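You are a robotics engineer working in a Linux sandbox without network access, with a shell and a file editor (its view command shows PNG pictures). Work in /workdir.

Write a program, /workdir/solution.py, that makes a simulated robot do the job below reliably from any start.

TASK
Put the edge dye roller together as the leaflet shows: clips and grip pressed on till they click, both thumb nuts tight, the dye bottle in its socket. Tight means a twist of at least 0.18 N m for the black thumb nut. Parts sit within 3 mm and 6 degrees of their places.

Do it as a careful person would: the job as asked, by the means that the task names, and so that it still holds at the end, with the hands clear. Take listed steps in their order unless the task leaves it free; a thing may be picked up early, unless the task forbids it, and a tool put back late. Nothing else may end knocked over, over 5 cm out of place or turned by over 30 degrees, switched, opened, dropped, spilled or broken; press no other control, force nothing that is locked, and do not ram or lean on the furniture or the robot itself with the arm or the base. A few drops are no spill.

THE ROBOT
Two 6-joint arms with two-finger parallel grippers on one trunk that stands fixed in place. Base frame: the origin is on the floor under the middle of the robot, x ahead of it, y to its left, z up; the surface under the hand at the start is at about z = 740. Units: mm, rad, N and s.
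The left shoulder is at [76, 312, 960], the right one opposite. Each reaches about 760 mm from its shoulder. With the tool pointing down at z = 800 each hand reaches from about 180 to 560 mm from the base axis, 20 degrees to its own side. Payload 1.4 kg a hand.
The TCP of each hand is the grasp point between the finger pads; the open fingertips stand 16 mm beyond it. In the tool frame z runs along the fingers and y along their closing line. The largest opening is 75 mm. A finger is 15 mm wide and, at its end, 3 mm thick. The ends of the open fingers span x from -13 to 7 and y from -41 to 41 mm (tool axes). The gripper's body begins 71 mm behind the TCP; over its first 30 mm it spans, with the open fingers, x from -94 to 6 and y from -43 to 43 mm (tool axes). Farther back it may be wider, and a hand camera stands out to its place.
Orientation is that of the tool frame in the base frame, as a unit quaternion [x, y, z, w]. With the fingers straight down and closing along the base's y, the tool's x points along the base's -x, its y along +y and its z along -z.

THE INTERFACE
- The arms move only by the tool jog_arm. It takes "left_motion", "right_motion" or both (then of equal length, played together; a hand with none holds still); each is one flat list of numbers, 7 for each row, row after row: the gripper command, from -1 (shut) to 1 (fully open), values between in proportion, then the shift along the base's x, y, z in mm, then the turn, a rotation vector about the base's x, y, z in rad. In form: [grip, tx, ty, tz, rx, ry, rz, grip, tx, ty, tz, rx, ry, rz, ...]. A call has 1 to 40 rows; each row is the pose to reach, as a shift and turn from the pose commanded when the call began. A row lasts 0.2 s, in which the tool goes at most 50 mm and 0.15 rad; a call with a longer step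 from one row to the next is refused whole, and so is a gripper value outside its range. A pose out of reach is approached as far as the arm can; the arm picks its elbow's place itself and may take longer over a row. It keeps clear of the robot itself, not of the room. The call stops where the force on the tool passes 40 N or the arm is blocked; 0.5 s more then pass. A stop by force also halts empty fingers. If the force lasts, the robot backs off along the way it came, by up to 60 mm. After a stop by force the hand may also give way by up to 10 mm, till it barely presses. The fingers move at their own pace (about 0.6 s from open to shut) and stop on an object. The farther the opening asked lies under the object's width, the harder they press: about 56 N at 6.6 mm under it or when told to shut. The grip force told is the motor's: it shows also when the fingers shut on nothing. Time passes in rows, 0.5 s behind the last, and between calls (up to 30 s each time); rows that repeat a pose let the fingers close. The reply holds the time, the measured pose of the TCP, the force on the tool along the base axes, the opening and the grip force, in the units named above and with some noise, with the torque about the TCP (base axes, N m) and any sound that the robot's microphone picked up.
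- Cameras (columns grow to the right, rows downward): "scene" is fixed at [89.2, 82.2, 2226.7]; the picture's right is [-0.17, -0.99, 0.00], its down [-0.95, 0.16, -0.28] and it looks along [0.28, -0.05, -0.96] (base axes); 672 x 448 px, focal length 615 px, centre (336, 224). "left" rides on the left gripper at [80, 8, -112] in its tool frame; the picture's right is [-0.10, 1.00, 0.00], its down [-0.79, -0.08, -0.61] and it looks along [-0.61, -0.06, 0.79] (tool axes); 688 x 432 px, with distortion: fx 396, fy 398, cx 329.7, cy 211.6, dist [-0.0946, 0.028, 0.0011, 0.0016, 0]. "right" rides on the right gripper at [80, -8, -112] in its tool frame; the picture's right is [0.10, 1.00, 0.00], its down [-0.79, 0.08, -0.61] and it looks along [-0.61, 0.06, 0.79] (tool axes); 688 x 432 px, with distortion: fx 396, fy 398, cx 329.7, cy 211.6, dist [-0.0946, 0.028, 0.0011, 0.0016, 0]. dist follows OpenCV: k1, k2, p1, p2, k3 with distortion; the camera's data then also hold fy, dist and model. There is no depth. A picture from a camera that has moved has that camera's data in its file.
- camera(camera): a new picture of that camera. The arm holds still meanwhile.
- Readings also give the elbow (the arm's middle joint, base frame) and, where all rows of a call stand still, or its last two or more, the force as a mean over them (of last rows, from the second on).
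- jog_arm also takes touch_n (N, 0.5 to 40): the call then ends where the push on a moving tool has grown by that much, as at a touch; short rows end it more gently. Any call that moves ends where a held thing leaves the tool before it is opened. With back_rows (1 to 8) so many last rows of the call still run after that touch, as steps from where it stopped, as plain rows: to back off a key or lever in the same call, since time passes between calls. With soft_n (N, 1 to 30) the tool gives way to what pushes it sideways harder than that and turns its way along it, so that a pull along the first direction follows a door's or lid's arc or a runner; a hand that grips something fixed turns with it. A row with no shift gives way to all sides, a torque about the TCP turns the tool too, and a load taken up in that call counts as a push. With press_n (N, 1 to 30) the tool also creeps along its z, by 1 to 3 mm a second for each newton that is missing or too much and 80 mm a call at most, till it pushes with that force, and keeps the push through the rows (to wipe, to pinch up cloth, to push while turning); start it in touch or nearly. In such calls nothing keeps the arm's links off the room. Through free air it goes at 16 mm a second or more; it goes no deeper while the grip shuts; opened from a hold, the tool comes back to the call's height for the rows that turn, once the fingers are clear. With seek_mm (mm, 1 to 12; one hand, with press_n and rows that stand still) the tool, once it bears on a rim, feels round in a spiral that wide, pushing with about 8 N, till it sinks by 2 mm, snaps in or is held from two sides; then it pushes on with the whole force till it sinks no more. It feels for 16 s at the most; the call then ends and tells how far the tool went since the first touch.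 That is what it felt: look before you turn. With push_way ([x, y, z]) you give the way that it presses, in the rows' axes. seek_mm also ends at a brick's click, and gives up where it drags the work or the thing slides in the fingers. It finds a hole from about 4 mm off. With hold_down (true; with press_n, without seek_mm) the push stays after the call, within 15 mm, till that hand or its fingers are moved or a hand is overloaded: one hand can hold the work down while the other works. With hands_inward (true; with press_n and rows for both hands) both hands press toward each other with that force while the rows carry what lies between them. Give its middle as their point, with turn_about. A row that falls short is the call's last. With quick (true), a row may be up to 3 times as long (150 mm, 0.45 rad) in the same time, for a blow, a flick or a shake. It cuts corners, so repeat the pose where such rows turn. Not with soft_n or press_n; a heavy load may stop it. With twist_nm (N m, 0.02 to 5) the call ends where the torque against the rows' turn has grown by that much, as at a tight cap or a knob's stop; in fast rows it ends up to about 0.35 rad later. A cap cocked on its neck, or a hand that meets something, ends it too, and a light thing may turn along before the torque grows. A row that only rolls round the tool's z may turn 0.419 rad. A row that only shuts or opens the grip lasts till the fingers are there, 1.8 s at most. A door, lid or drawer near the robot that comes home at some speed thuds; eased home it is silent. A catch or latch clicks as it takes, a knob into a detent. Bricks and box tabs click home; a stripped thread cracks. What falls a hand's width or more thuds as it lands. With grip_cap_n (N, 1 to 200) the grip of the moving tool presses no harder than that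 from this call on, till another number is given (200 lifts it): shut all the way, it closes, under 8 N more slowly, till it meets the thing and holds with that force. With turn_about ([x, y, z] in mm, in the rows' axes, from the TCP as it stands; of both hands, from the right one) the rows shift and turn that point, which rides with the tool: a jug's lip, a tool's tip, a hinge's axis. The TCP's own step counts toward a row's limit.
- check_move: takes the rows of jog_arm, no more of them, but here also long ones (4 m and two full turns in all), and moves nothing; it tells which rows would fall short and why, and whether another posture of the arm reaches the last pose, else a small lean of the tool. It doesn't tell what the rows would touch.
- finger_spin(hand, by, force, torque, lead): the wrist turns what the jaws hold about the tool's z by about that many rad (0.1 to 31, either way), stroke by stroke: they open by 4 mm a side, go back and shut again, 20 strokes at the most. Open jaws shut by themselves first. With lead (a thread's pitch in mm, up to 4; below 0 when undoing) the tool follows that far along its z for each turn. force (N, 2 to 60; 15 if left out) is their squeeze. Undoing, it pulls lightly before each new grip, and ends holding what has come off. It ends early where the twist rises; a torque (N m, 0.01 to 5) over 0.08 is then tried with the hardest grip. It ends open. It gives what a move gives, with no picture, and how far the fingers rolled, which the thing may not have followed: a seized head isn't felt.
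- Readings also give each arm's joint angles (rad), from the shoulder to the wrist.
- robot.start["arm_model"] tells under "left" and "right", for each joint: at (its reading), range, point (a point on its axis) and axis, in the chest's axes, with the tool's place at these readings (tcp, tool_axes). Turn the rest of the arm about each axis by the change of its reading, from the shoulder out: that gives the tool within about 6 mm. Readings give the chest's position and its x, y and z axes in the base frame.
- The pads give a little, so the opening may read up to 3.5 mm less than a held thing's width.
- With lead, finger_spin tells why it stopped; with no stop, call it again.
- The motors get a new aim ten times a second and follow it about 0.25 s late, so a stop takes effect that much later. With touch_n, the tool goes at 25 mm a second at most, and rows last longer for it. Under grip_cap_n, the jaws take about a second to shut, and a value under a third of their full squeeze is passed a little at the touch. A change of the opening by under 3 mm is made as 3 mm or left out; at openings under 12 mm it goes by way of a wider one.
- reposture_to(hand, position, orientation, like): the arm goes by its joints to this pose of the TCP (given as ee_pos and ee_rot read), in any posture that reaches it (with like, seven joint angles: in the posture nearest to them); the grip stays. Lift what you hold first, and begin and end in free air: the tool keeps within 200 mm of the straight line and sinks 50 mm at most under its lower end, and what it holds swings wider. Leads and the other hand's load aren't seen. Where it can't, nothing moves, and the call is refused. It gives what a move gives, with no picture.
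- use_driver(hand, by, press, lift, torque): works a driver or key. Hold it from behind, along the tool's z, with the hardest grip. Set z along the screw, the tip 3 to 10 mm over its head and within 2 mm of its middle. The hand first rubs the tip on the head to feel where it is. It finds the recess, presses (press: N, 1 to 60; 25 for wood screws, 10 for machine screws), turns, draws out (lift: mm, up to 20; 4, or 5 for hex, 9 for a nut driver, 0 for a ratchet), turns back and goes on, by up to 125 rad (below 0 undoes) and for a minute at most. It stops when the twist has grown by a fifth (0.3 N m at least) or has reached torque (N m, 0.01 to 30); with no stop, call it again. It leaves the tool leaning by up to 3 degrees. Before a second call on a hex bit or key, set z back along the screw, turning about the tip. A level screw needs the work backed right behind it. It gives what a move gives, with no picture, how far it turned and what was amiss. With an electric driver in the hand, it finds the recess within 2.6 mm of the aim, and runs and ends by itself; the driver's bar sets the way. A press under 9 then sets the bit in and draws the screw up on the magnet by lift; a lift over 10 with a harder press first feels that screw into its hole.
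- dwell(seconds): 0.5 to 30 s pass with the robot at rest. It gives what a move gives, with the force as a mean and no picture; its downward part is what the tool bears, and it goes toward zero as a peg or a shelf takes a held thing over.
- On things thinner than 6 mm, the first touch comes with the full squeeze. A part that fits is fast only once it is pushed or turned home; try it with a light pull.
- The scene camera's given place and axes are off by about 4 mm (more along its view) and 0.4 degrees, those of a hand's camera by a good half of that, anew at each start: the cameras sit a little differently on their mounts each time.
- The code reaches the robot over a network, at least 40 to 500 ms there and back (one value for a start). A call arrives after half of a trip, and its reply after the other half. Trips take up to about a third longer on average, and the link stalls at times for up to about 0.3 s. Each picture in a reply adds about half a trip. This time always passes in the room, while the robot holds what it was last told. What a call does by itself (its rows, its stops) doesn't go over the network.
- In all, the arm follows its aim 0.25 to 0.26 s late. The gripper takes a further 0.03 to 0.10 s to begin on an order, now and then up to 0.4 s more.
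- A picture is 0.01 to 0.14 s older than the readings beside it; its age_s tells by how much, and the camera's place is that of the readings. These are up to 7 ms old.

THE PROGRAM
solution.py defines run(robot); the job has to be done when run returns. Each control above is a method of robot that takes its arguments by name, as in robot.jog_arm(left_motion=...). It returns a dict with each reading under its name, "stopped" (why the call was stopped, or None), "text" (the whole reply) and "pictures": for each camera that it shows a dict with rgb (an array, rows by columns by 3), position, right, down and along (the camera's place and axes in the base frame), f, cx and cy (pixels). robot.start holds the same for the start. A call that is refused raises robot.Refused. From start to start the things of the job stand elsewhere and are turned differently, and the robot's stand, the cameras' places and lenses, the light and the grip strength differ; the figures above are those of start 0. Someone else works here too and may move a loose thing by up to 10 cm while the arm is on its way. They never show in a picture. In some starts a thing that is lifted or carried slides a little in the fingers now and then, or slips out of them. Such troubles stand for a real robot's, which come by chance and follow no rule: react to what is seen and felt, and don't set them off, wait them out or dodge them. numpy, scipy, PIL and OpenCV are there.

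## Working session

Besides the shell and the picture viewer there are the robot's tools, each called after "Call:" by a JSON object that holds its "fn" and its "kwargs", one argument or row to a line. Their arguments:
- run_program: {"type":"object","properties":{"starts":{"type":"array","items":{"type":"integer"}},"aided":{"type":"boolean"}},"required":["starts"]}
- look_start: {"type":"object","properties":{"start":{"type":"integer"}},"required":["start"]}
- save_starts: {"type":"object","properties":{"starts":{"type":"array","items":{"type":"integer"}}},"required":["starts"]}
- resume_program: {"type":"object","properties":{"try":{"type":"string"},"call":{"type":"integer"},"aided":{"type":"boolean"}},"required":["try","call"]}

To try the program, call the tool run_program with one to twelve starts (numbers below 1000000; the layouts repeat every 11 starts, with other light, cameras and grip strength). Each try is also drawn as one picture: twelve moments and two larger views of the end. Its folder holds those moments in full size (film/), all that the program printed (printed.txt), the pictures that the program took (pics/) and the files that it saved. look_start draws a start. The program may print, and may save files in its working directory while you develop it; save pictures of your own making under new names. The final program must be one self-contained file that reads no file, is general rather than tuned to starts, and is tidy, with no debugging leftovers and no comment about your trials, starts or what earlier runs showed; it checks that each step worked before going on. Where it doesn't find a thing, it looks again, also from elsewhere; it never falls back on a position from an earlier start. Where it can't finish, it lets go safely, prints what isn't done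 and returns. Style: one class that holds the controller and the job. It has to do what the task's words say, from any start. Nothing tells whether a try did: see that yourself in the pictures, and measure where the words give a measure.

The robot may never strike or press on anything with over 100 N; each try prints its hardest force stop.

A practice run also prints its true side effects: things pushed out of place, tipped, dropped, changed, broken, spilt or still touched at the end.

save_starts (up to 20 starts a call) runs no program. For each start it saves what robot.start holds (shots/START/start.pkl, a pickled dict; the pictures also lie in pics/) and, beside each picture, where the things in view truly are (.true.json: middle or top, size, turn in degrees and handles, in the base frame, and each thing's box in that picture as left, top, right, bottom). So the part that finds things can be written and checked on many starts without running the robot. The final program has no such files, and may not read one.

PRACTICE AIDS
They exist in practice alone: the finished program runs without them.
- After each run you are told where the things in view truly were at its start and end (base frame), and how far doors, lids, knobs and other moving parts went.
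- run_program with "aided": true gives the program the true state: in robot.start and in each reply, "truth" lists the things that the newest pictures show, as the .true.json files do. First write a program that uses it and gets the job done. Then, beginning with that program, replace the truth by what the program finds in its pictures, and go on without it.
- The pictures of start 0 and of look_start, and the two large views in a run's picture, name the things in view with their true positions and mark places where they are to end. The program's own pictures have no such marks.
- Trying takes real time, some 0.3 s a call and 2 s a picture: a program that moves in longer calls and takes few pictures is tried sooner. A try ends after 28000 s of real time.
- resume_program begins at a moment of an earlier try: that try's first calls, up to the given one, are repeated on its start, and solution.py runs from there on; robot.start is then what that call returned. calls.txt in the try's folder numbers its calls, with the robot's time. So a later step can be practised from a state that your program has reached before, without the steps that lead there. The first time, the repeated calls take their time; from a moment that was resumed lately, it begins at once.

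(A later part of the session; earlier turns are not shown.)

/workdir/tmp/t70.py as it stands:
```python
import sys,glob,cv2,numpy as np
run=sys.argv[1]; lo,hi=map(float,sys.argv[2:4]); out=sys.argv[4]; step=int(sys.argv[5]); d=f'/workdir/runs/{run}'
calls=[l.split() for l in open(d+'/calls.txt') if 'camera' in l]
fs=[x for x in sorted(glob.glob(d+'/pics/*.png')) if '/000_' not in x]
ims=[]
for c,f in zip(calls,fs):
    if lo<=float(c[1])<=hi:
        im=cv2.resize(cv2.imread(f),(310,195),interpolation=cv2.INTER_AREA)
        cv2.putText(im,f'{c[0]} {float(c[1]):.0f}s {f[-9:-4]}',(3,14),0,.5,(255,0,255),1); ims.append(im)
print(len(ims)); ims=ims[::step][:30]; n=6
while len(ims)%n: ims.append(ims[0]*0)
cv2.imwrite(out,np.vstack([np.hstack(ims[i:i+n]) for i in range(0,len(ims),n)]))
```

View /workdir/tmp/b.png

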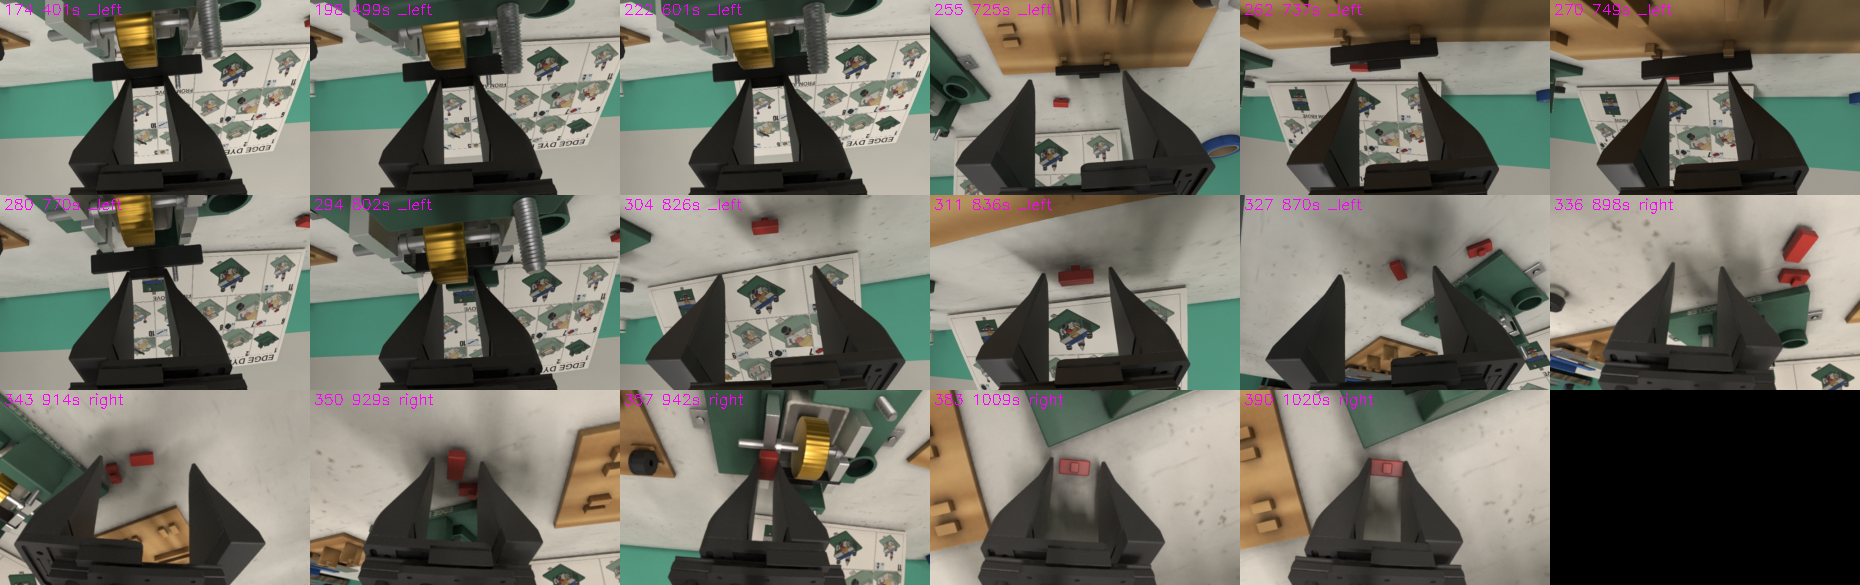

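View /workdir/tmp/c.png

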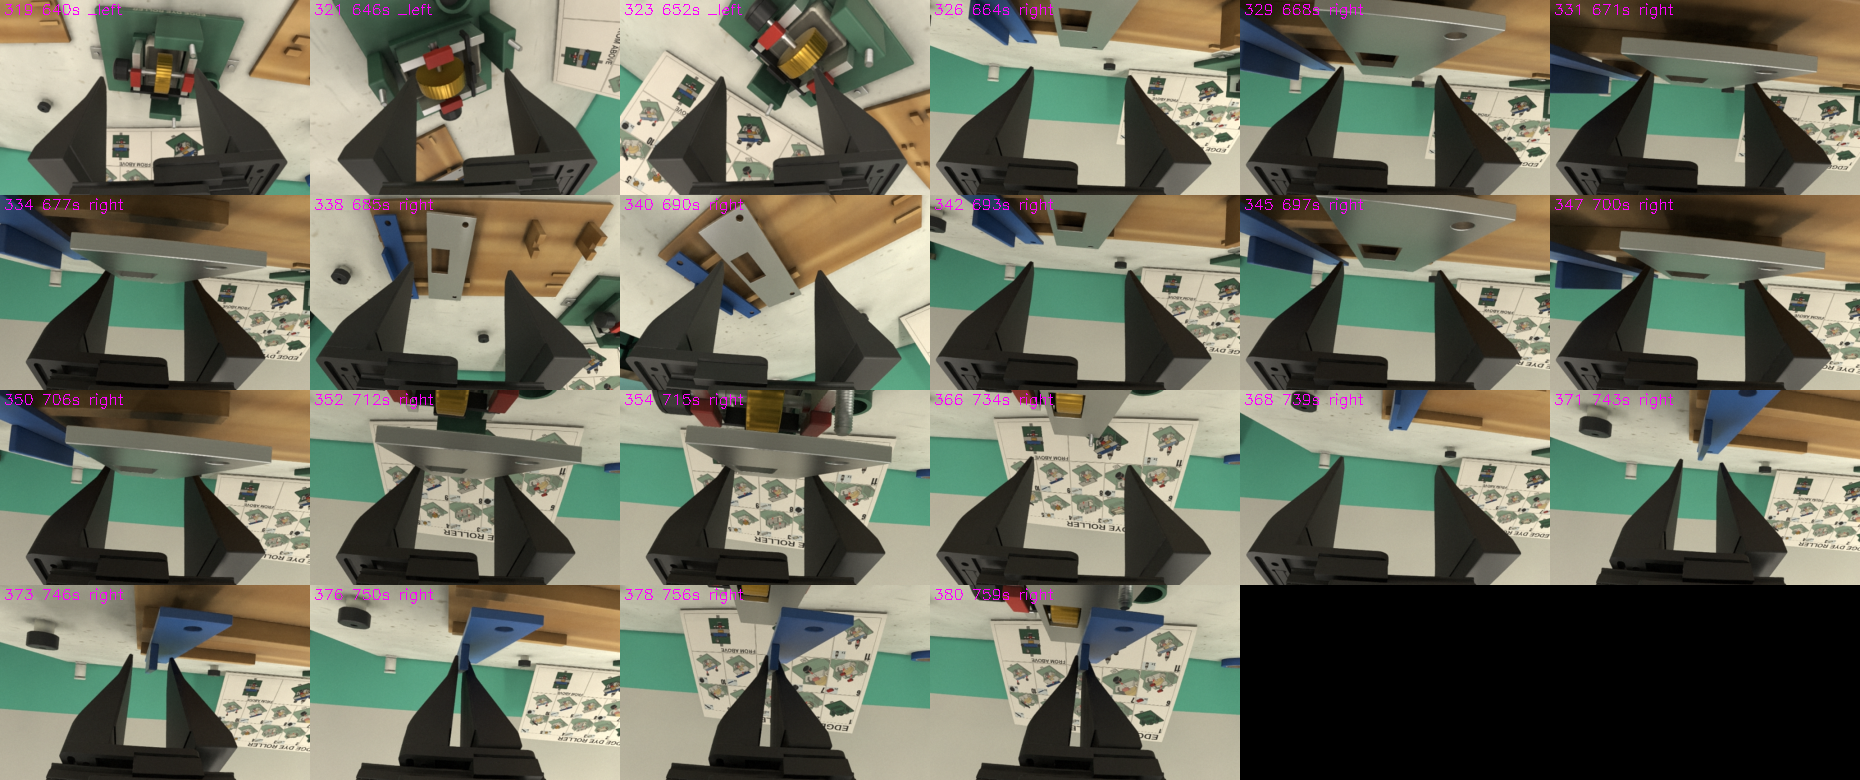

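Call:
{"fn": "run_program", "kwargs": {
  "starts": [191,192,193,194,195,196,197,198,199,200,201,202]
}}

```text
start 191: the program ran to its end; ended at 1421 s after 632 calls; force stops 0; side effects: none; picture: runs/026_start191/film.png
truly, at the start (base frame, mm): dye trough middle [701.0, 373.0, 754.0], turned -147.0 degrees; small dye bottle middle [656.0, 231.0, 789.0], turned 147.0 degrees; bearing cheek middle [467.0, 266.0, 772.0], turned -94.0 degrees; bearing cheek middle [463.0, 206.0, 772.0], turned -94.0 degrees; black wiper bar middle [554.0, 220.0, 761.0], turned -94.0 degrees; brass roller middle [380.0, -271.0, 781.0], turned 173.0 degrees; steel work plate middle [413.0, -413.0, 763.0], turned -97.0 degrees; blue guide fence middle [404.0, -487.0, 771.0], turned -97.0 degrees; red bearing clip middle [576.0, 418.0, 747.0], turned -70.0 degrees; red bearing clip middle [406.0, 68.0, 747.0], turned 77.0 degrees; black turning grip middle [474.0, -237.0, 765.0], turned -97.0 degrees; black thumb nut middle [379.0, -62.0, 752.0], turned 152.0 degrees; black thumb nut middle [404.0, -159.0, 752.0], turned -92.0 degrees; roller rest middle [419.0, -362.0, 762.0], turned -97.0 degrees; roller parts board middle [495.0, 239.0, 750.0], turned -94.0 degrees
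truly, at the end (base frame, mm): dye trough middle [533.0, -50.0, 766.0], turned 90.0 degrees; small dye bottle middle [563.0, 28.0, 801.0], turned 102.0 degrees; bearing cheek middle [533.0, -86.0, 775.0], turned -90.0 degrees; bearing cheek middle [533.0, -13.0, 775.0], turned -90.0 degrees; black wiper bar middle [559.0, -49.0, 794.0], turned -90.0 degrees; brass roller middle [526.0, -57.0, 788.0], turned 179.0 degrees; steel work plate middle [533.0, -39.0, 811.0], turned -90.0 degrees; blue guide fence middle [534.0, -23.0, 823.0], turned -90.0 degrees; red bearing clip middle [525.0, -13.0, 800.0], turned -90.0 degrees; red bearing clip middle [525.0, -86.0, 800.0], turned 90.0 degrees; black turning grip middle [526.0, -108.0, 788.0], turned 148.0 degrees; black thumb nut middle [603.0, -22.0, 830.0], turned 91.0 degrees; black thumb nut middle [463.0, -22.0, 830.0], turned 66.0 degrees

start 192: the program ran to its end; ended at 1491 s after 622 calls; force stops 0; side effects: none; picture: runs/026_start192/film.png
truly, at the start (base frame, mm): dye trough middle [546.0, 399.0, 763.0], turned -47.0 degrees; small dye bottle middle [756.0, 382.0, 789.0], turned -171.0 degrees; bearing cheek middle [503.0, 292.0, 772.0], turned -91.0 degrees; bearing cheek middle [502.0, 232.0, 772.0], turned -91.0 degrees; black wiper bar middle [592.0, 251.0, 761.0], turned -91.0 degrees; brass roller middle [505.0, -296.0, 781.0], turned 159.0 degrees; steel work plate middle [502.0, -442.0, 763.0], turned -111.0 degrees; blue guide fence middle [475.0, -511.0, 771.0], turned -111.0 degrees; red bearing clip middle [407.0, 247.0, 747.0], turned 120.0 degrees; red bearing clip middle [669.0, -50.0, 747.0], turned 153.0 degrees; black turning grip middle [605.0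, -287.0, 765.0], turned -111.0 degrees; black thumb nut middle [662.0, 104.0, 752.0], turned -11.0 degrees; black thumb nut middle [387.0, -67.0, 752.0], turned 148.0 degrees; roller rest middle [520.0, -394.0, 762.0], turned -111.0 degrees; roller parts board middle [533.0, 267.0, 750.0], turned -91.0 degrees
truly, at the end (base frame, mm): dye trough middle [532.0, -49.0, 766.0], turned -90.0 degrees; small dye bottle middle [564.0, 28.0, 801.0], turned 144.0 degrees; bearing cheek middle [533.0, -14.0, 775.0], turned -90.0 degrees; bearing cheek middle [533.0, -86.0, 775.0], turned -90.0 degrees; black wiper bar middle [559.0, -51.0, 794.0], turned -90.0 degrees; brass roller middle [525.0, -58.0, 788.0], turned 180.0 degrees; steel work plate middle [532.0, -40.0, 811.0], turned -90.0 degrees; blue guide fence middle [534.0, -23.0, 823.0], turned -90.0 degrees; red bearing clip middle [525.0, -14.0, 800.0], turned 89.0 degrees; red bearing clip middle [525.0, -86.0, 800.0], turned 91.0 degrees; black turning grip middle [525.0, -109.0, 788.0], turned 178.0 degrees; black thumb nut middle [603.0, -22.0, 830.0], turned -50.0 degrees; black thumb nut middle [463.0, -22.0, 830.0], turned 70.0 degrees
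While trying to fit the trough: the trough does not seem to sit.

start 193: the program ran to its end; ended at 1605 s after 692 calls; force stops 0; side effects: none; picture: runs/026_start193/film.png
truly, at the start (base frame, mm): dye trough middle [652.0, 233.0, 754.0], turned -86.0 degrees; small dye bottle middle [470.0, 131.0, 768.0], turned 14.0 degrees; bearing cheek middle [398.0, 354.0, 772.0], turned -80.0 degrees; bearing cheek middle [409.0, 295.0, 772.0], turned -80.0 degrees; black wiper bar middle [494.0, 330.0, 761.0], turned -80.0 degrees; brass roller middle [416.0, -182.0, 781.0], turned 152.0 degrees; steel work plate middle [396.0, -326.0, 763.0], turned -118.0 degrees; blue guide fence middle [361.0, -392.0, 771.0], turned -118.0 degrees; red bearing clip middle [426.0, 52.0, 747.0], turned -35.0 degrees; red bearing clip middle [424.0, 232.0, 756.0], turned 30.0 degrees; black turning grip middle [516.0, -184.0, 765.0], turned -118.0 degrees; black thumb nut middle [682.0, 114.0, 752.0], turned -48.0 degrees; black thumb nut middle [654.0, -62.0, 752.0], turned -104.0 degrees; roller parts board middle [432.0, 334.0, 750.0], turned -80.0 degrees; roller rest middle [419.0, -281.0, 762.0], turned -118.0 degrees
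truly, at the end (base frame, mm): small dye bottle middle [564.0, 128.0, 801.0], turned 62.0 degrees; bearing cheek middle [533.0, 14.0, 775.0], turned -90.0 degrees; bearing cheek middle [533.0, 86.0, 775.0], turned -90.0 degrees; black wiper bar middle [559.0, 48.0, 794.0], turned -90.0 degrees; brass roller middle [524.0, 42.0, 788.0], turned 180.0 degrees; steel work plate middle [532.0, 60.0, 811.0], turned -90.0 degrees; blue guide fence middle [534.0, 77.0, 823.0], turned -90.0 degrees; red bearing clip middle [525.0, 14.0, 800.0], turned -89.0 degrees; red bearing clip middle [525.0, 86.0, 800.0], turned 89.0 degrees; black turning grip middle [524.0, -9.0, 788.0], turned 173.0 degrees; black thumb nut middle [603.0, 78.0, 830.0], turned -75.0 degrees; black thumb nut middle [463.0, 78.0, 830.0], turned -84.0 degrees
While trying to find the clip: no clip can be found.
While trying to move the bottle out of the way: the bottle has slipped out.
While trying to fit the cheek: the cheek does not seem to sit.
While trying to fit the bottle: the bottle has slipped out.

start 194: the program ran to its end; ended at 1396 s after 626 calls; force stops 0; side effects: none; picture: runs/026_start194/film.png
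truly, at the start (base frame, mm): dye trough middle [440.0, 486.0, 763.0], turned -166.0 degrees; small dye bottle middle [707.0, 416.0, 789.0], turned -98.0 degrees; bearing cheek middle [489.0, 373.0, 772.0], turned -92.0 degrees; bearing cheek middle [486.0, 313.0, 772.0], turned -92.0 degrees; black wiper bar middle [577.0, 329.0, 761.0], turned -92.0 degrees; brass roller middle [430.0, -175.0, 781.0], turned -176.0 degrees; steel work plate middle [489.0, -308.0, 763.0], turned -86.0 degrees; blue guide fence middle [494.0, -383.0, 771.0], turned -86.0 degrees; red bearing clip middle [503.0, 173.0, 747.0], turned -104.0 degrees; red bearing clip middle [630.0, 168.0, 747.0], turned 48.0 degrees; black turning grip middle [517.0, -124.0, 765.0], turned -86.0 degrees; black thumb nut middle [530.0, -494.0, 752.0], turned -33.0 degrees; black thumb nut middle [735.0, -214.0, 752.0], turned 127.0 degrees; roller rest middle [485.0, -258.0, 762.0], turned -86.0 degrees; roller parts board middle [518.0, 347.0, 750.0], turned -92.0 degrees
truly, at the end (base frame, mm): dye trough middle [582.0, 49.0, 766.0], turned 90.0 degrees; small dye bottle middle [614.0, 128.0, 801.0], turned -158.0 degrees; bearing cheek middle [583.0, 86.0, 775.0], turned -90.0 degrees; bearing cheek middle [583.0, 13.0, 775.0], turned -90.0 degrees; black wiper bar middle [609.0, 49.0, 794.0], turned -91.0 degrees; brass roller middle [575.0, 42.0, 788.0], turned 179.0 degrees; steel work plate middle [582.0, 61.0, 811.0], turned -90.0 degrees; blue guide fence middle [584.0, 77.0, 823.0], turned -90.0 degrees; red bearing clip middle [575.0, 87.0, 800.0], turned -91.0 degrees; red bearing clip middle [575.0, 13.0, 800.0], turned 89.0 degrees; black turning grip middle [574.0, -9.0, 788.0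], turned -1.0 degrees; black thumb nut middle [513.0, 78.0, 830.0], turned 48.0 degrees; black thumb nut middle [653.0, 78.0, 830.0], turned -114.0 degrees

start 195: the program ran to its end; ended at 1440 s after 638 calls; force stops 0; side effects: none; picture: runs/026_start195/film.png
truly, at the start (base frame, mm): dye trough middle [364.0, 333.0, 763.0], turned 103.0 degrees; small dye bottle middle [673.0, 212.0, 789.0], turned 105.0 degrees; bearing cheek middle [447.0, 252.0, 772.0], turned -75.0 degrees; bearing cheek middle [463.0, 194.0, 772.0], turned -75.0 degrees; black wiper bar middle [544.0, 237.0, 761.0], turned -75.0 degrees; brass roller middle [409.0, -231.0, 781.0], turned 167.0 degrees; steel work plate middle [425.0, -376.0, 763.0], turned -103.0 degrees; blue guide fence middle [407.0, -448.0, 771.0], turned -103.0 degrees; red bearing clip middle [418.0, 8.0, 747.0], turned -54.0 degrees; red bearing clip middle [552.0, 435.0, 747.0], turned 111.0 degrees; black turning grip middle [506.0, -208.0, 765.0], turned -103.0 degrees; black thumb nut middle [650.0, -57.0, 752.0], turned 107.0 degrees; black thumb nut middle [616.0, -237.0, 752.0], turned -159.0 degrees; roller rest middle [437.0, -326.0, 762.0], turned -103.0 degrees; roller parts board middle [482.0, 236.0, 750.0], turned -75.0 degrees
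truly, at the end (base frame, mm): dye trough middle [532.0, -51.0, 766.0], turned -90.0 degrees; small dye bottle middle [563.0, 28.0, 801.0], turned 60.0 degrees; bearing cheek middle [533.0, -87.0, 775.0], turned -90.0 degrees; bearing cheek middle [533.0, -13.0, 775.0], turned -90.0 degrees; black wiper bar middle [559.0, -49.0, 794.0], turned -90.0 degrees; brass roller middle [526.0, -57.0, 788.0], turned 179.0 degrees; steel work plate middle [532.0, -38.0, 811.0], turned -90.0 degrees; blue guide fence middle [532.0, -24.0, 823.0], turned -90.0 degrees; red bearing clip middle [525.0, -87.0, 800.0], turned -89.0 degrees; red bearing clip middle [525.0, -12.0, 800.0], turned 91.0 degrees; black turning grip middle [526.0, -108.0, 788.0], turned 160.0 degrees; black thumb nut middle [603.0, -22.0, 830.0], turned 29.0 degrees; black thumb nut middle [463.0, -22.0, 830.0], turned 124.0 degrees
While trying to fit the trough: the trough has slipped out.

start 196: the program ran to its end; ended at 1278 s after 594 calls; force stops 0; side effects: none; picture: runs/026_start196/film.png
truly, at the start (base frame, mm): dye trough middle [348.0, 356.0, 754.0], turned 119.0 degrees; small dye bottle middle [547.0, 551.0, 789.0], turned -63.0 degrees; bearing cheek middle [508.0, 375.0, 772.0], turned -90.0 degrees; bearing cheek middle [508.0, 315.0, 772.0], turned -90.0 degrees; black wiper bar middle [598.0, 335.0, 761.0], turned -90.0 degrees; brass roller middle [435.0, -165.0, 781.0], turned -179.0 degrees; steel work plate middle [488.0, -300.0, 763.0], turned -89.0 degrees; blue guide fence middle [489.0, -375.0, 771.0], turned -89.0 degrees; red bearing clip middle [432.0, 280.0, 747.0], turned 169.0 degrees; red bearing clip middle [667.0, 241.0,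 747.0], turned -138.0 degrees; black turning grip middle [524.0, -118.0, 765.0], turned -89.0 degrees; black thumb nut middle [351.0, -14.0, 752.0], turned 19.0 degrees; black thumb nut middle [690.0, -75.0, 752.0], turned -8.0 degrees; roller rest middle [487.0, -249.0, 762.0], turned -89.0 degrees; roller parts board middle [538.0, 350.0, 750.0], turned -90.0 degrees
truly, at the end (base frame, mm): dye trough middle [533.0, 51.0, 766.0], turned 90.0 degrees; small dye bottle middle [563.0, 128.0, 801.0], turned -109.0 degrees; bearing cheek middle [533.0, 14.0, 775.0], turned -90.0 degrees; bearing cheek middle [533.0, 86.0, 775.0], turned -90.0 degrees; black wiper bar middle [559.0, 49.0, 794.0], turned -91.0 degrees; brass roller middle [525.0, 42.0, 788.0], turned 179.0 degrees; steel work plate middle [533.0, 60.0, 811.0], turned -90.0 degrees; blue guide fence middle [534.0, 77.0, 823.0], turned -90.0 degrees; red bearing clip middle [525.0, 14.0, 800.0], turned -90.0 degrees; red bearing clip middle [525.0, 86.0, 800.0], turned -90.0 degrees; black turning grip middle [524.0, -9.0, 788.0], turned 178.0 degrees; black thumb nut middle [463.0, 78.0, 830.0], turned -41.0 degrees; black thumb nut middle [603.0, 78.0, 830.0], turned 109.0 degrees

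start 197: the program ran to its end; ended at 1247 s after 592 calls; force stops 0; side effects: none; picture: runs/026_start197/film.png
truly, at the start (base frame, mm): dye trough middle [670.0, 349.0, 754.0], turned -100.0 degrees; small dye bottle middle [319.0, 294.0, 789.0], turned -51.0 degrees; bearing cheek middle [463.0, 554.0, 772.0], turned -86.0 degrees; bearing cheek middle [466.0, 495.0, 772.0], turned -86.0 degrees; black wiper bar middle [555.0, 520.0, 761.0], turned -86.0 degrees; brass roller middle [530.0, -15.0, 781.0], turned 157.0 degrees; steel work plate middle [522.0, -161.0, 763.0], turned -113.0 degrees; blue guide fence middle [493.0, -229.0, 771.0], turned -113.0 degrees; red bearing clip middle [384.0, 602.0, 747.0], turned 66.0 degrees; red bearing clip middle [423.0, 368.0, 748.0], turned 51.0 degrees; black turning grip middle [630.0, -9.0, 765.0], turned -113.0 degrees; black thumb nut middle [661.0, -49.0, 761.0], turned 64.0 degrees; black thumb nut middle [591.0, 104.0, 752.0], turned 33.0 degrees; roller parts board middle [494.0, 531.0, 750.0], turned -86.0 degrees; roller rest middle [542.0, -114.0, 762.0], turned -113.0 degrees
truly, at the end (base frame, mm): dye trough middle [483.0, 201.0, 766.0], turned -90.0 degrees; small dye bottle middle [514.0, 278.0, 801.0], turned 114.0 degrees; bearing cheek middle [483.0, 163.0, 775.0], turned -90.0 degrees; black wiper bar middle [509.0, 200.0, 794.0], turned -91.0 degrees; brass roller middle [474.0, 192.0, 788.0], turned 180.0 degrees; steel work plate middle [482.0, 211.0, 811.0], turned -90.0 degrees; blue guide fence middle [483.0, 226.0, 823.0], turned -90.0 degrees; red bearing clip middle [475.0, 236.0, 800.0], turned -90.0 degrees; red bearing clip middle [475.0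, 163.0, 800.0], turned 90.0 degrees; black turning grip middle [474.0, 141.0, 788.0], turned 0.0 degrees; black thumb nut middle [553.0, 228.0, 830.0], turned 83.0 degrees; black thumb nut middle [413.0, 228.0, 830.0], turned -41.0 degrees; roller parts board middle [494.0, 532.0, 750.0], turned -86.0 degrees

start 198: the program ran to its end; ended at 1450 s after 654 calls; force stops 0; side effects: none; picture: runs/026_start198/film.png
truly, at the start (base frame, mm): dye trough middle [550.0, 440.0, 759.0], turned 3.0 degrees; small dye bottle middle [471.0, 356.0, 797.0], turned 77.0 degrees; bearing cheek middle [480.0, 293.0, 772.0], turned -100.0 degrees; bearing cheek middle [470.0, 233.0, 772.0], turned -100.0 degrees; black wiper bar middle [562.0, 238.0, 761.0], turned -100.0 degrees; brass roller middle [497.0, -286.0, 781.0], turned -180.0 degrees; steel work plate middle [547.0, -423.0, 763.0], turned -90.0 degrees; blue guide fence middle [548.0, -497.0, 771.0], turned -90.0 degrees; red bearing clip middle [428.0, 35.0, 747.0], turned 153.0 degrees; red bearing clip middle [653.0, 175.0, 747.0], turned -17.0 degrees; black turning grip middle [586.0, -241.0, 765.0], turned -90.0 degrees; black thumb nut middle [352.0, -235.0, 752.0], turned -77.0 degrees; black thumb nut middle [682.0, -122.0, 752.0], turned -34.0 degrees; roller rest middle [547.0, -372.0, 762.0], turned -90.0 degrees; roller parts board middle [505.0, 263.0, 750.0], turned -100.0 degrees
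truly, at the end (base frame, mm): dye trough middle [533.0, -51.0, 766.0], turned -91.0 degrees; small dye bottle middle [563.0, 27.0, 801.0], turned 62.0 degrees; bearing cheek middle [533.0, -14.0, 775.0], turned -90.0 degrees; bearing cheek middle [533.0, -87.0, 775.0], turned -90.0 degrees; black wiper bar middle [559.0, -49.0, 794.0], turned -90.0 degrees; brass roller middle [525.0, -58.0, 788.0], turned -180.0 degrees; steel work plate middle [532.0, -39.0, 811.0], turned -90.0 degrees; blue guide fence middle [532.0, -23.0, 823.0], turned -90.0 degrees; red bearing clip middle [525.0, -14.0, 800.0], turned -90.0 degrees; red bearing clip middle [525.0, -87.0, 800.0], turned 90.0 degrees; black turning grip middle [525.0, -109.0, 788.0], turned 180.0 degrees; black thumb nut middle [463.0, -22.0, 830.0], turned -31.0 degrees; black thumb nut middle [603.0, -22.0, 830.0], turned -57.0 degrees

start 199: the program ran to its end; ended at 1570 s after 636 calls; force stops 0; side effects: none; picture: runs/026_start199/film.png
truly, at the start (base frame, mm): dye trough middle [259.0, 140.0, 754.0], turned -148.0 degrees; small dye bottle middle [390.0, -31.0, 756.0], turned -178.0 degrees; bearing cheek middle [548.0, 149.0, 772.0], turned -105.0 degrees; bearing cheek middle [533.0, 91.0, 772.0], turned -105.0 degrees; black wiper bar middle [625.0, 87.0, 761.0], turned -105.0 degrees; brass roller middle [427.0, -437.0, 781.0], turned 166.0 degrees; steel work plate middle [442.0, -582.0, 763.0], turned -104.0 degrees; blue guide fence middle [425.0, -654.0, 771.0], turned -104.0 degrees; red bearing clip middle [446.0, -318.0, 747.0], turned 143.0 degrees; red bearing clip middle [655.0, 43.0, 747.0], turned 115.0 degrees; black turning grip middle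 [524.0, -415.0, 765.0], turned -104.0 degrees; black thumb nut middle [344.0, -206.0, 752.0], turned -35.0 degrees; black thumb nut middle [667.0, -337.0, 752.0], turned -46.0 degrees; roller rest middle [454.0, -533.0, 762.0], turned -104.0 degrees
truly, at the end (base frame, mm): dye trough middle [482.0, -200.0, 766.0], turned 90.0 degrees; small dye bottle middle [513.0, -122.0, 801.0], turned 157.0 degrees; bearing cheek middle [483.0, -236.0, 775.0], turned -90.0 degrees; bearing cheek middle [483.0, -164.0, 775.0], turned -90.0 degrees; black wiper bar middle [509.0, -200.0, 794.0], turned 90.0 degrees; brass roller middle [475.0, -208.0, 788.0], turned 180.0 degrees; steel work plate middle [484.0, -189.0, 811.0], turned -90.0 degrees; blue guide fence middle [484.0, -174.0, 823.0], turned -90.0 degrees; red bearing clip middle [475.0, -236.0, 800.0], turned 90.0 degrees; black turning grip middle [474.0, -259.0, 788.0], turned 179.0 degrees; black thumb nut middle [413.0, -172.0, 830.0], turned 127.0 degrees; black thumb nut middle [553.0, -172.0, 830.0], turned -58.0 degrees; roller rest middle [455.0, -533.0, 762.0], turned -104.0 degrees
While trying to fit the cheek: the cheek does not seem to sit.

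start 200: the program ran to its end; ended at 1559 s after 580 calls; force stops 0; side effects: none; picture: runs/026_start200/film.png
truly, at the start (base frame, mm): dye trough middle [398.0, 382.0, 763.0], turned 158.0 degrees; small dye bottle middle [503.0, 533.0, 756.0], turned 19.0 degrees; bearing cheek middle [473.0, 322.0, 772.0], turned -71.0 degrees; bearing cheek middle [492.0, 265.0, 772.0], turned -71.0 degrees; black wiper bar middle [571.0, 313.0, 761.0], turned -71.0 degrees; brass roller middle [534.0, -246.0, 781.0], turned 158.0 degrees; steel work plate middle [529.0, -392.0, 763.0], turned -112.0 degrees; blue guide fence middle [501.0, -461.0, 771.0], turned -112.0 degrees; red bearing clip middle [660.0, -21.0, 747.0], turned 33.0 degrees; red bearing clip middle [526.0, -1.0, 759.0], turned 98.0 degrees; black turning grip middle [634.0, -238.0, 765.0], turned -112.0 degrees; black thumb nut middle [362.0, -116.0, 752.0], turned -31.0 degrees; black thumb nut middle [364.0, -20.0, 752.0], turned 111.0 degrees; roller rest middle [548.0, -344.0, 762.0], turned -112.0 degrees; roller parts board middle [510.0, 308.0, 750.0], turned -71.0 degrees
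truly, at the end (base frame, mm): dye trough middle [533.0, 1.0, 766.0], turned 90.0 degrees; small dye bottle middle [503.0, 533.0, 756.0], turned 19.0 degrees; bearing cheek middle [533.0, -36.0, 775.0], turned -90.0 degrees; bearing cheek middle [533.0, 36.0, 775.0], turned -90.0 degrees; black wiper bar middle [559.0, 2.0, 794.0], turned -90.0 degrees; brass roller middle [525.0, -9.0, 788.0], turned 179.0 degrees; steel work plate middle [534.0, 6.0, 821.0], turned -90.0 degrees; blue guide fence middle [501.0, -461.0, 771.0], turned -112.0 degrees; red bearing clip middle [525.0, 36.0, 800.0], turned 90.0 degrees; red bearing clip middle [525.0, -36.0, 800.0], turned 90.0 degrees; black turning grip middle [524.0, -59.0, 788.0], turned -1.0 degrees; black thumb nut middle [362.0, -116.0, 752.0], turned -31.0 degrees; black thumb nut middle [364.0, -20.0, 752.0], turned 111.0 degrees
While trying to fit the plate: the plate has slipped out.
While trying to find the plate: no plate can be found.
While trying to find the plate: no plate can be found.
While trying to find the plate: no plate can be found.
Could not find the plate. Not done: plate, fence, nut, bottle.

start 201: the program ran to its end; ended at 1308 s after 610 calls; force stops 0; side effects: none; picture: runs/026_start201/film.png
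truly, at the start (base frame, mm): dye trough middle [500.0, 471.0, 754.0], turned -37.0 degrees; small dye bottle middle [734.0, 278.0, 789.0], turned -108.0 degrees; bearing cheek middle [529.0, 266.0, 772.0], turned -92.0 degrees; bearing cheek middle [527.0, 206.0, 772.0], turned -92.0 degrees; black wiper bar middle [617.0, 222.0, 761.0], turned -92.0 degrees; brass roller middle [417.0, -236.0, 781.0], turned 171.0 degrees; steel work plate middle [444.0, -379.0, 763.0], turned -99.0 degrees; blue guide fence middle [432.0, -452.0, 771.0], turned -99.0 degrees; red bearing clip middle [662.0, 180.0, 747.0], turned -27.0 degrees; red bearing clip middle [428.0, 284.0, 747.0], turned 176.0 degrees; black turning grip middle [512.0, -205.0, 765.0], turned -99.0 degrees; black thumb nut middle [585.0, -581.0, 752.0], turned -7.0 degrees; black thumb nut middle [703.0, -226.0, 752.0], turned -65.0 degrees; roller rest middle [452.0, -328.0, 762.0], turned -99.0 degrees
truly, at the end (base frame, mm): dye trough middle [532.0, -49.0, 766.0], turned -90.0 degrees; small dye bottle middle [564.0, 28.0, 801.0], turned -153.0 degrees; bearing cheek middle [533.0, -14.0, 775.0], turned -90.0 degrees; bearing cheek middle [533.0, -86.0, 775.0], turned -90.0 degrees; black wiper bar middle [559.0, -51.0, 794.0], turned -90.0 degrees; brass roller middle [525.0, -58.0, 788.0], turned -180.0 degrees; steel work plate middle [533.0, -39.0, 811.0], turned -90.0 degrees; blue guide fence middle [534.0, -23.0, 823.0], turned -90.0 degrees; red bearing clip middle [525.0, -86.0, 800.0], turned -89.0 degrees; red bearing clip middle [525.0, -14.0, 800.0], turned 90.0 degrees; black turning grip middle [526.0, -109.0, 788.0], turned -180.0 degrees; black thumb nut middle [463.0,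 -22.0, 830.0], turned 42.0 degrees; black thumb nut middle [603.0, -22.0, 830.0], turned -64.0 degrees
While trying to fit the trough: the trough does not seem to sit.

start 202: the program ran to its end; ended at 1399 s after 637 calls; force stops 0; side effects: none; picture: runs/026_start202/film.png
truly, at the start (base frame, mm): dye trough middle [701.0, 373.0, 754.0], turned -147.0 degrees; small dye bottle middle [656.0, 231.0, 789.0], turned 147.0 degrees; bearing cheek middle [467.0, 266.0, 772.0], turned -94.0 degrees; bearing cheek middle [463.0, 206.0, 772.0], turned -94.0 degrees; black wiper bar middle [554.0, 220.0, 761.0], turned -94.0 degrees; brass roller middle [380.0, -271.0, 781.0], turned 173.0 degrees; steel work plate middle [413.0, -413.0, 763.0], turned -97.0 degrees; blue guide fence middle [404.0, -487.0, 771.0], turned -97.0 degrees; red bearing clip middle [576.0, 418.0, 747.0], turned -70.0 degrees; red bearing clip middle [406.0, 68.0, 747.0], turned 77.0 degrees; black turning grip middle [474.0, -237.0, 765.0], turned -97.0 degrees; black thumb nut middle [379.0, -62.0, 752.0], turned 152.0 degrees; black thumb nut middle [404.0, -159.0, 752.0], turned -92.0 degrees; roller rest middle [419.0, -362.0, 762.0], turned -97.0 degrees; roller parts board middle [495.0, 239.0, 750.0], turned -94.0 degrees
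truly, at the end (base frame, mm): dye trough middle [534.0, -50.0, 766.0], turned 89.0 degrees; small dye bottle middle [564.0, 28.0, 801.0], turned 102.0 degrees; bearing cheek middle [533.0, -14.0, 775.0], turned -90.0 degrees; bearing cheek middle [533.0, -87.0, 775.0], turned -90.0 degrees; black wiper bar middle [559.0, -50.0, 794.0], turned -90.0 degrees; brass roller middle [524.0, -59.0, 788.0], turned 180.0 degrees; steel work plate middle [533.0, -39.0, 811.0], turned -90.0 degrees; blue guide fence middle [534.0, -23.0, 823.0], turned -90.0 degrees; red bearing clip middle [525.0, -14.0, 800.0], turned -91.0 degrees; red bearing clip middle [525.0, -87.0, 800.0], turned 90.0 degrees; black turning grip middle [524.0, -110.0, 788.0], turned 179.0 degrees; black thumb nut middle [603.0, -22.0, 830.0], turned 96.0 degrees; black thumb nut middle [463.0, -22.0, 830.0], turned 58.0 degrees
While trying to fit the trough: the trough is not where it was.
```

```bash
cd /workdir; timeout 60 python3 tmp/t70.py 026_start200 780 1100 tmp/b.png 1; cat dev/wrap.py; cat dev/replay.py | head -30
```

```text
43
"""dev wrapper: logging, snapshots, resume"""
exec(open('/workdir/dev/env.py').read())
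import io,copy,traceback
KINDS={k.name:k for k in FIXTURES+STEPS}
class P(pickle.Pickler):
    def persistent_id(s,o):
        if isinstance(o,Record) and hasattr(o,'spins') and KINDS.get(o.name) is o: return o.name
class U(pickle.Unpickler):
    def persistent_load(s,n): return KINDS[n]
def dumps(o):
    b=io.BytesIO(); P(b).dump(o); return b.getvalue()
def loads(b): return U(io.BytesIO(b)).load()
class Spy:
    def __init__(s,r,n=0): s.r=r; s.n=n; s.start=r.start; s.Refused=r.Refused; s.clock=r.start.get('clock',0); s.truth=r.start.get('truth'); s.job=None
    def __getattr__(s,name):
        def f(**k):
            if s.job is not None: s.job.snapshot()
            s.n+=1; r=getattr(s.r,name)(**k); s.clock=r.get('clock',s.clock); s.truth=r.get('truth',s.truth)
            if name=='camera' and s.job is not None:
                p=r['pictures'][k['camera']]; pickle.dump((dict(p,rgb=cv2.imencode('.png',p['rgb'],[cv2.IMWRITE_PNG_COMPRESSION,1])[1]),k['camera']),open(f'st/p{s.n}.pkl','wb'))
            if name!='camera':
                x=[l for l in r['text'].split('\n') if l and not l.startswith(('left_','right_','chest','clock','left joints','right joints','stops so far'))]
                if x: s.job.log('   !!',' / '.join(x)[:330])
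                pickle.dump((s.n,name,k,{a:b for a,b in r.items() if a not in('pictures','truth')}),s.job.mvf); s.job.mvf.flush()
            return r
        return f
SKIP=('robot','logf','mvf','overview','reply','t0')
def fmt(v,d=1): return '('+' '.join(f'{x:.{d}f}' for x in np.ravel(v))+')'
def tw(t): return fmt(t[:3])+fmt(np.degrees(t[3:]))
def pf(M): return fmt(M[:3,3])+fmt(Rotation.from_matrix(M[:3,:3]).as_euler('ZYX',degrees=True))
class Dev(Job):
    def __init__(s,robot,state=None,n=0):
        s.logf=open('log.txt','w'); s.mvf=open('mv.pkl','wb'); os.makedirs('st',exist_ok=True); s.t0=time.process_time(); s.line=[]
        spy=Spy(robot,n)
        if state is None: Job.__init__(s,spy)
        else:
            s.__dict__.update(loads(open(state,'rb').read())); s.robot=spy; s.overview=None; s.line=[]
        spy.job=s
    def log(s,*a):
        s.flush(); print(f'[{s.robot.n} {s.robot.clock:.0f}s]',*a,file=s.logf,flush=True)
    def flush(s):
        if s.line: l=s.line; s.line=[]; print('      ',' '.join(l),file=s.logf,flush=True)
    def snapshot(s):
        open(f'st/{s.robot.n}.pkl','wb').write(dumps({k:v for k,v in s.__dict__.items() if k not in SKIP}))
    def snap(s,arm):
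        v=Job.snap(s,arm); s.flush(); s.line=[f'pic{s.robot.n} {arm.name[0]}']; return v
    def measure(s,view,thing,*k):
        def rel(): return inv(s.tool(view.arm))@s.pose_of(thing)
        a=rel(); r=Job.measure(s,view,thing,*k); d=in_axes(s.tool(view.arm))@gap(rel(),a)
        s.line.append(f'{thing.sort.name[:7]}:{r:.2f}{fmt(d[:3])}{np.degrees(norm(d[3:])):.1f}' ); return r
    def search_wider(s,view,thing,d):
        a=inv(s.tool(view.arm))@s.pose_of(thing); Job.search_wider(s,view,thing,d); d=in_axes(s.tool(view.arm))@gap(inv(s.tool(view.arm))@s.pose_of(thing),a)
        s.line.append(f'WIDE:{thing.agreement:.2f}{fmt(d[:3])}{np.degrees(norm(d[3:])):.1f}')
    def recognise(s,view,sort,spot,reach,*k):
        f=Job.recognise(s,view,sort,spot,reach,*k)
        s.log('recognise',sort.name,fmt(spot,0),reach,*((f'{f.score:.2f}',pf(f.fit.pose),'askew'*int(f.own_doubt[2,2]>1)) if f else ())); return f
    def find(s,sort):
        Job.find(s,sort); t=s.known(sort)[-1]; s.log('FOUND',sort.name,pf(t.pose))
    def note(s,what,thing,seat,*x):
        x=[round(v,2) if isinstance(v,float) else v for v in x]
        if thing is None: return s.log(('== ' if not x else '')+what,*x)
        a=thing.arm; s.log(what,thing.sort.name,seat,tw(s.off_seat(thing,seat)),*x,*(('F',fmt(a.force),'lag',fmt(s.tool(a)[:3,3]-s.planned(a)[:3,3])) if a else ()))
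    def pick(s,move):
        thing=move.thing; T=thing.pose@move.spin@move.grasp.pose@move.skew; G=move.goal@move.grasp.pose
        s.log('PICK',thing.sort.name,pf(thing.pose),move.arm.name,'seat',move.seat,f'cost {move.cost:.1f} w {move.grasp.pinch.width} skew {fmt(np.degrees(rotvec(move.skew)),0)} z',fmt(T[:3,2],2),'x',fmt(T[:3,0],2),'-> z',fmt(G[:3,2],2),'x',fmt(G[:3,0],2)); Job.pick(s,move)
        s.log('held',f'open {move.arm.opening}','vs plan',tw(gap(thing.pose@move.grasp.pose,np.eye(4))))
    def lose(s,thing,why):
        s.log('LOST',thing.sort.name,why); Job.lose(s,thing,why)
    def go(s,fn,limit=2400):
        lib.watchdog(limit)
        try: fn()
        except BaseException: s.log(traceback.format_exc()); print(traceback.format_exc()[-700:])
        s.snapshot(); s.log('END cpu',round(time.process_time()-s.t0))
        for a in s.arms: s.log(a.name,'flaws',fmt(np.degrees(a.flaws[:6])))
def restore(run,n):
    """the job as it was after call n of a run (offline)"""
    j=Job.__new__(Job); j.__dict__.update(loads(open(f'/workdir/runs/{run}/st/{n}.pkl','rb').read())); return j
def picture(run,k):
    d=f'/workdir/runs/{run}'
    if os.path.exists(f'{d}/st/p{k}.pkl'):
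        p,h=pickle.load(open(f'{d}/st/p{k}.pkl','rb')); p['rgb']=cv2.imdecode(p['rgb'],1); return p,h
    calls=[int(l.split()[0]) for l in open(d+'/calls.txt') if 'camera' in l]
    f=[x for x in sorted(glob.glob(d+'/pics/*.json')) if '/000_' not in x and 'true' not in x][calls.index(k)]; p=json.load(open(f)); p={a:(np.array(b) if isinstance(b,list) else b) for a,b in p.items()}
    p['rgb']=cv2.imread(f[:-5]+'.png')[:,:,::-1].copy(); return p,f[:-5].split('_')[-1]
class Dropper(Dev):
    """lets go of one part on its way, to practise the recovery"""
    def insert(s,move):
        s.count=getattr(s,'count',Counter()); s.count[move.thing.sort.name]+=1
        s.armed=s.drop is not None and s.drop[0]==move.thing.sort.name and s.count[s.drop[0]]==s.drop[2]
        try: return Dev.insert(s,move)
        finally: s.armed=False
    def send(s,arm,commands,**o):
        if getattr(s,'armed',False) and arm.load and len(commands)>8:
            s.armed=False; k=max(1,int(len(commands)*s.drop[1])); s.drop=None
            rows=[]
            for c in commands[:k+3]:
                b=rows[-1] if rows else arm.aim; n=int(distance(c,b)/44)+1; rows+=[nudged(b,gap(c,b)*(i+1)/n) for i in range(n)]
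            rows=rows[:40]; load=arm.load; g=min(1,2*(arm.opening+14)/WIDEST-1)
            r=s.robot.jog_arm(**{arm.name+'_motion':[float(v) for i,row in enumerate(rows) for v in (g if i>=len(rows)-4 else -1,*gap(row,arm.aim))]})
            s.absorb(r); arm.aim=arm.read if r['stopped'] else rows[-1]; s.log('DROP',load.sort.name,pf(s.pose_of(load))); s.open_to(arm,0)
        return Job.send(s,arm,commands,**o)
class Collector(Dropper):
    def find(s,sort):
        if s.drop is not None or sort is not CHEEK: return Dropper.find(s,sort)
        spot=carry(s.hints['cheek'][-1],sort.middle)
        for away,side in ((250,0),(290,1),(250,-1)):
            s.go_and_look(spot,away=away,side=side); s.log('VIEW',s.robot.n)
        for arm in s.arms: s.park(arm)
        s.robot.camera(camera='scene'); s.log('SCENE',s.robot.n); json.dump(s.robot.truth,open('truth.json','w'),default=lambda o:np.asarray(o).tolist())
        raise SystemExit
"""replay.py OUT GLOB [sorts]: re-estimate recorded pick..in episodes with the present perception"""
exec(open('/workdir/dev/wrap.py').read())
import re
def episodes(run):
    ep=None
    for l in open(f'/workdir/runs/{run}/log.txt'):
        m=re.match(r'\[(\d+) \d+s\] (.*)',l)
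        if not m: continue
        n,x=int(m.group(1)),m.group(2)
        if x.startswith('PICK'):
            w=x.split(); ep=Record(run=run,n0=n,name=w[1],arm='right' if ' right ' in x else 'left',seat=re.search(r'seat (\w+)',x).group(1),rounds=0,pecks=0,snap=False,n1=None)
        elif ep is None: continue
        elif x.startswith('lined up'): ep.rounds+=1
        elif x.startswith('peck'): ep.pecks+=1
        elif x.startswith('in '): ep.n1=n
        elif 'snap' in x: ep.snap=True
        elif x.startswith('MISHAP'): ep=None
        elif x.startswith(('==','END')):
            if ep.n1 and ep.rounds==1: yield ep
            ep=None
def replies(run,cache={}):
    if run not in cache:
        cache.clear(); f=open(f'/workdir/runs/{run}/mv.pkl','rb'); d={}
        for i in range(4000):
            try: n,name,k,r=pickle.load(f)
            except EOFError: break
            d[n]=(k,r)
        cache[run]=d
    return cache[run]
def replay(ep,verbose=False):
```

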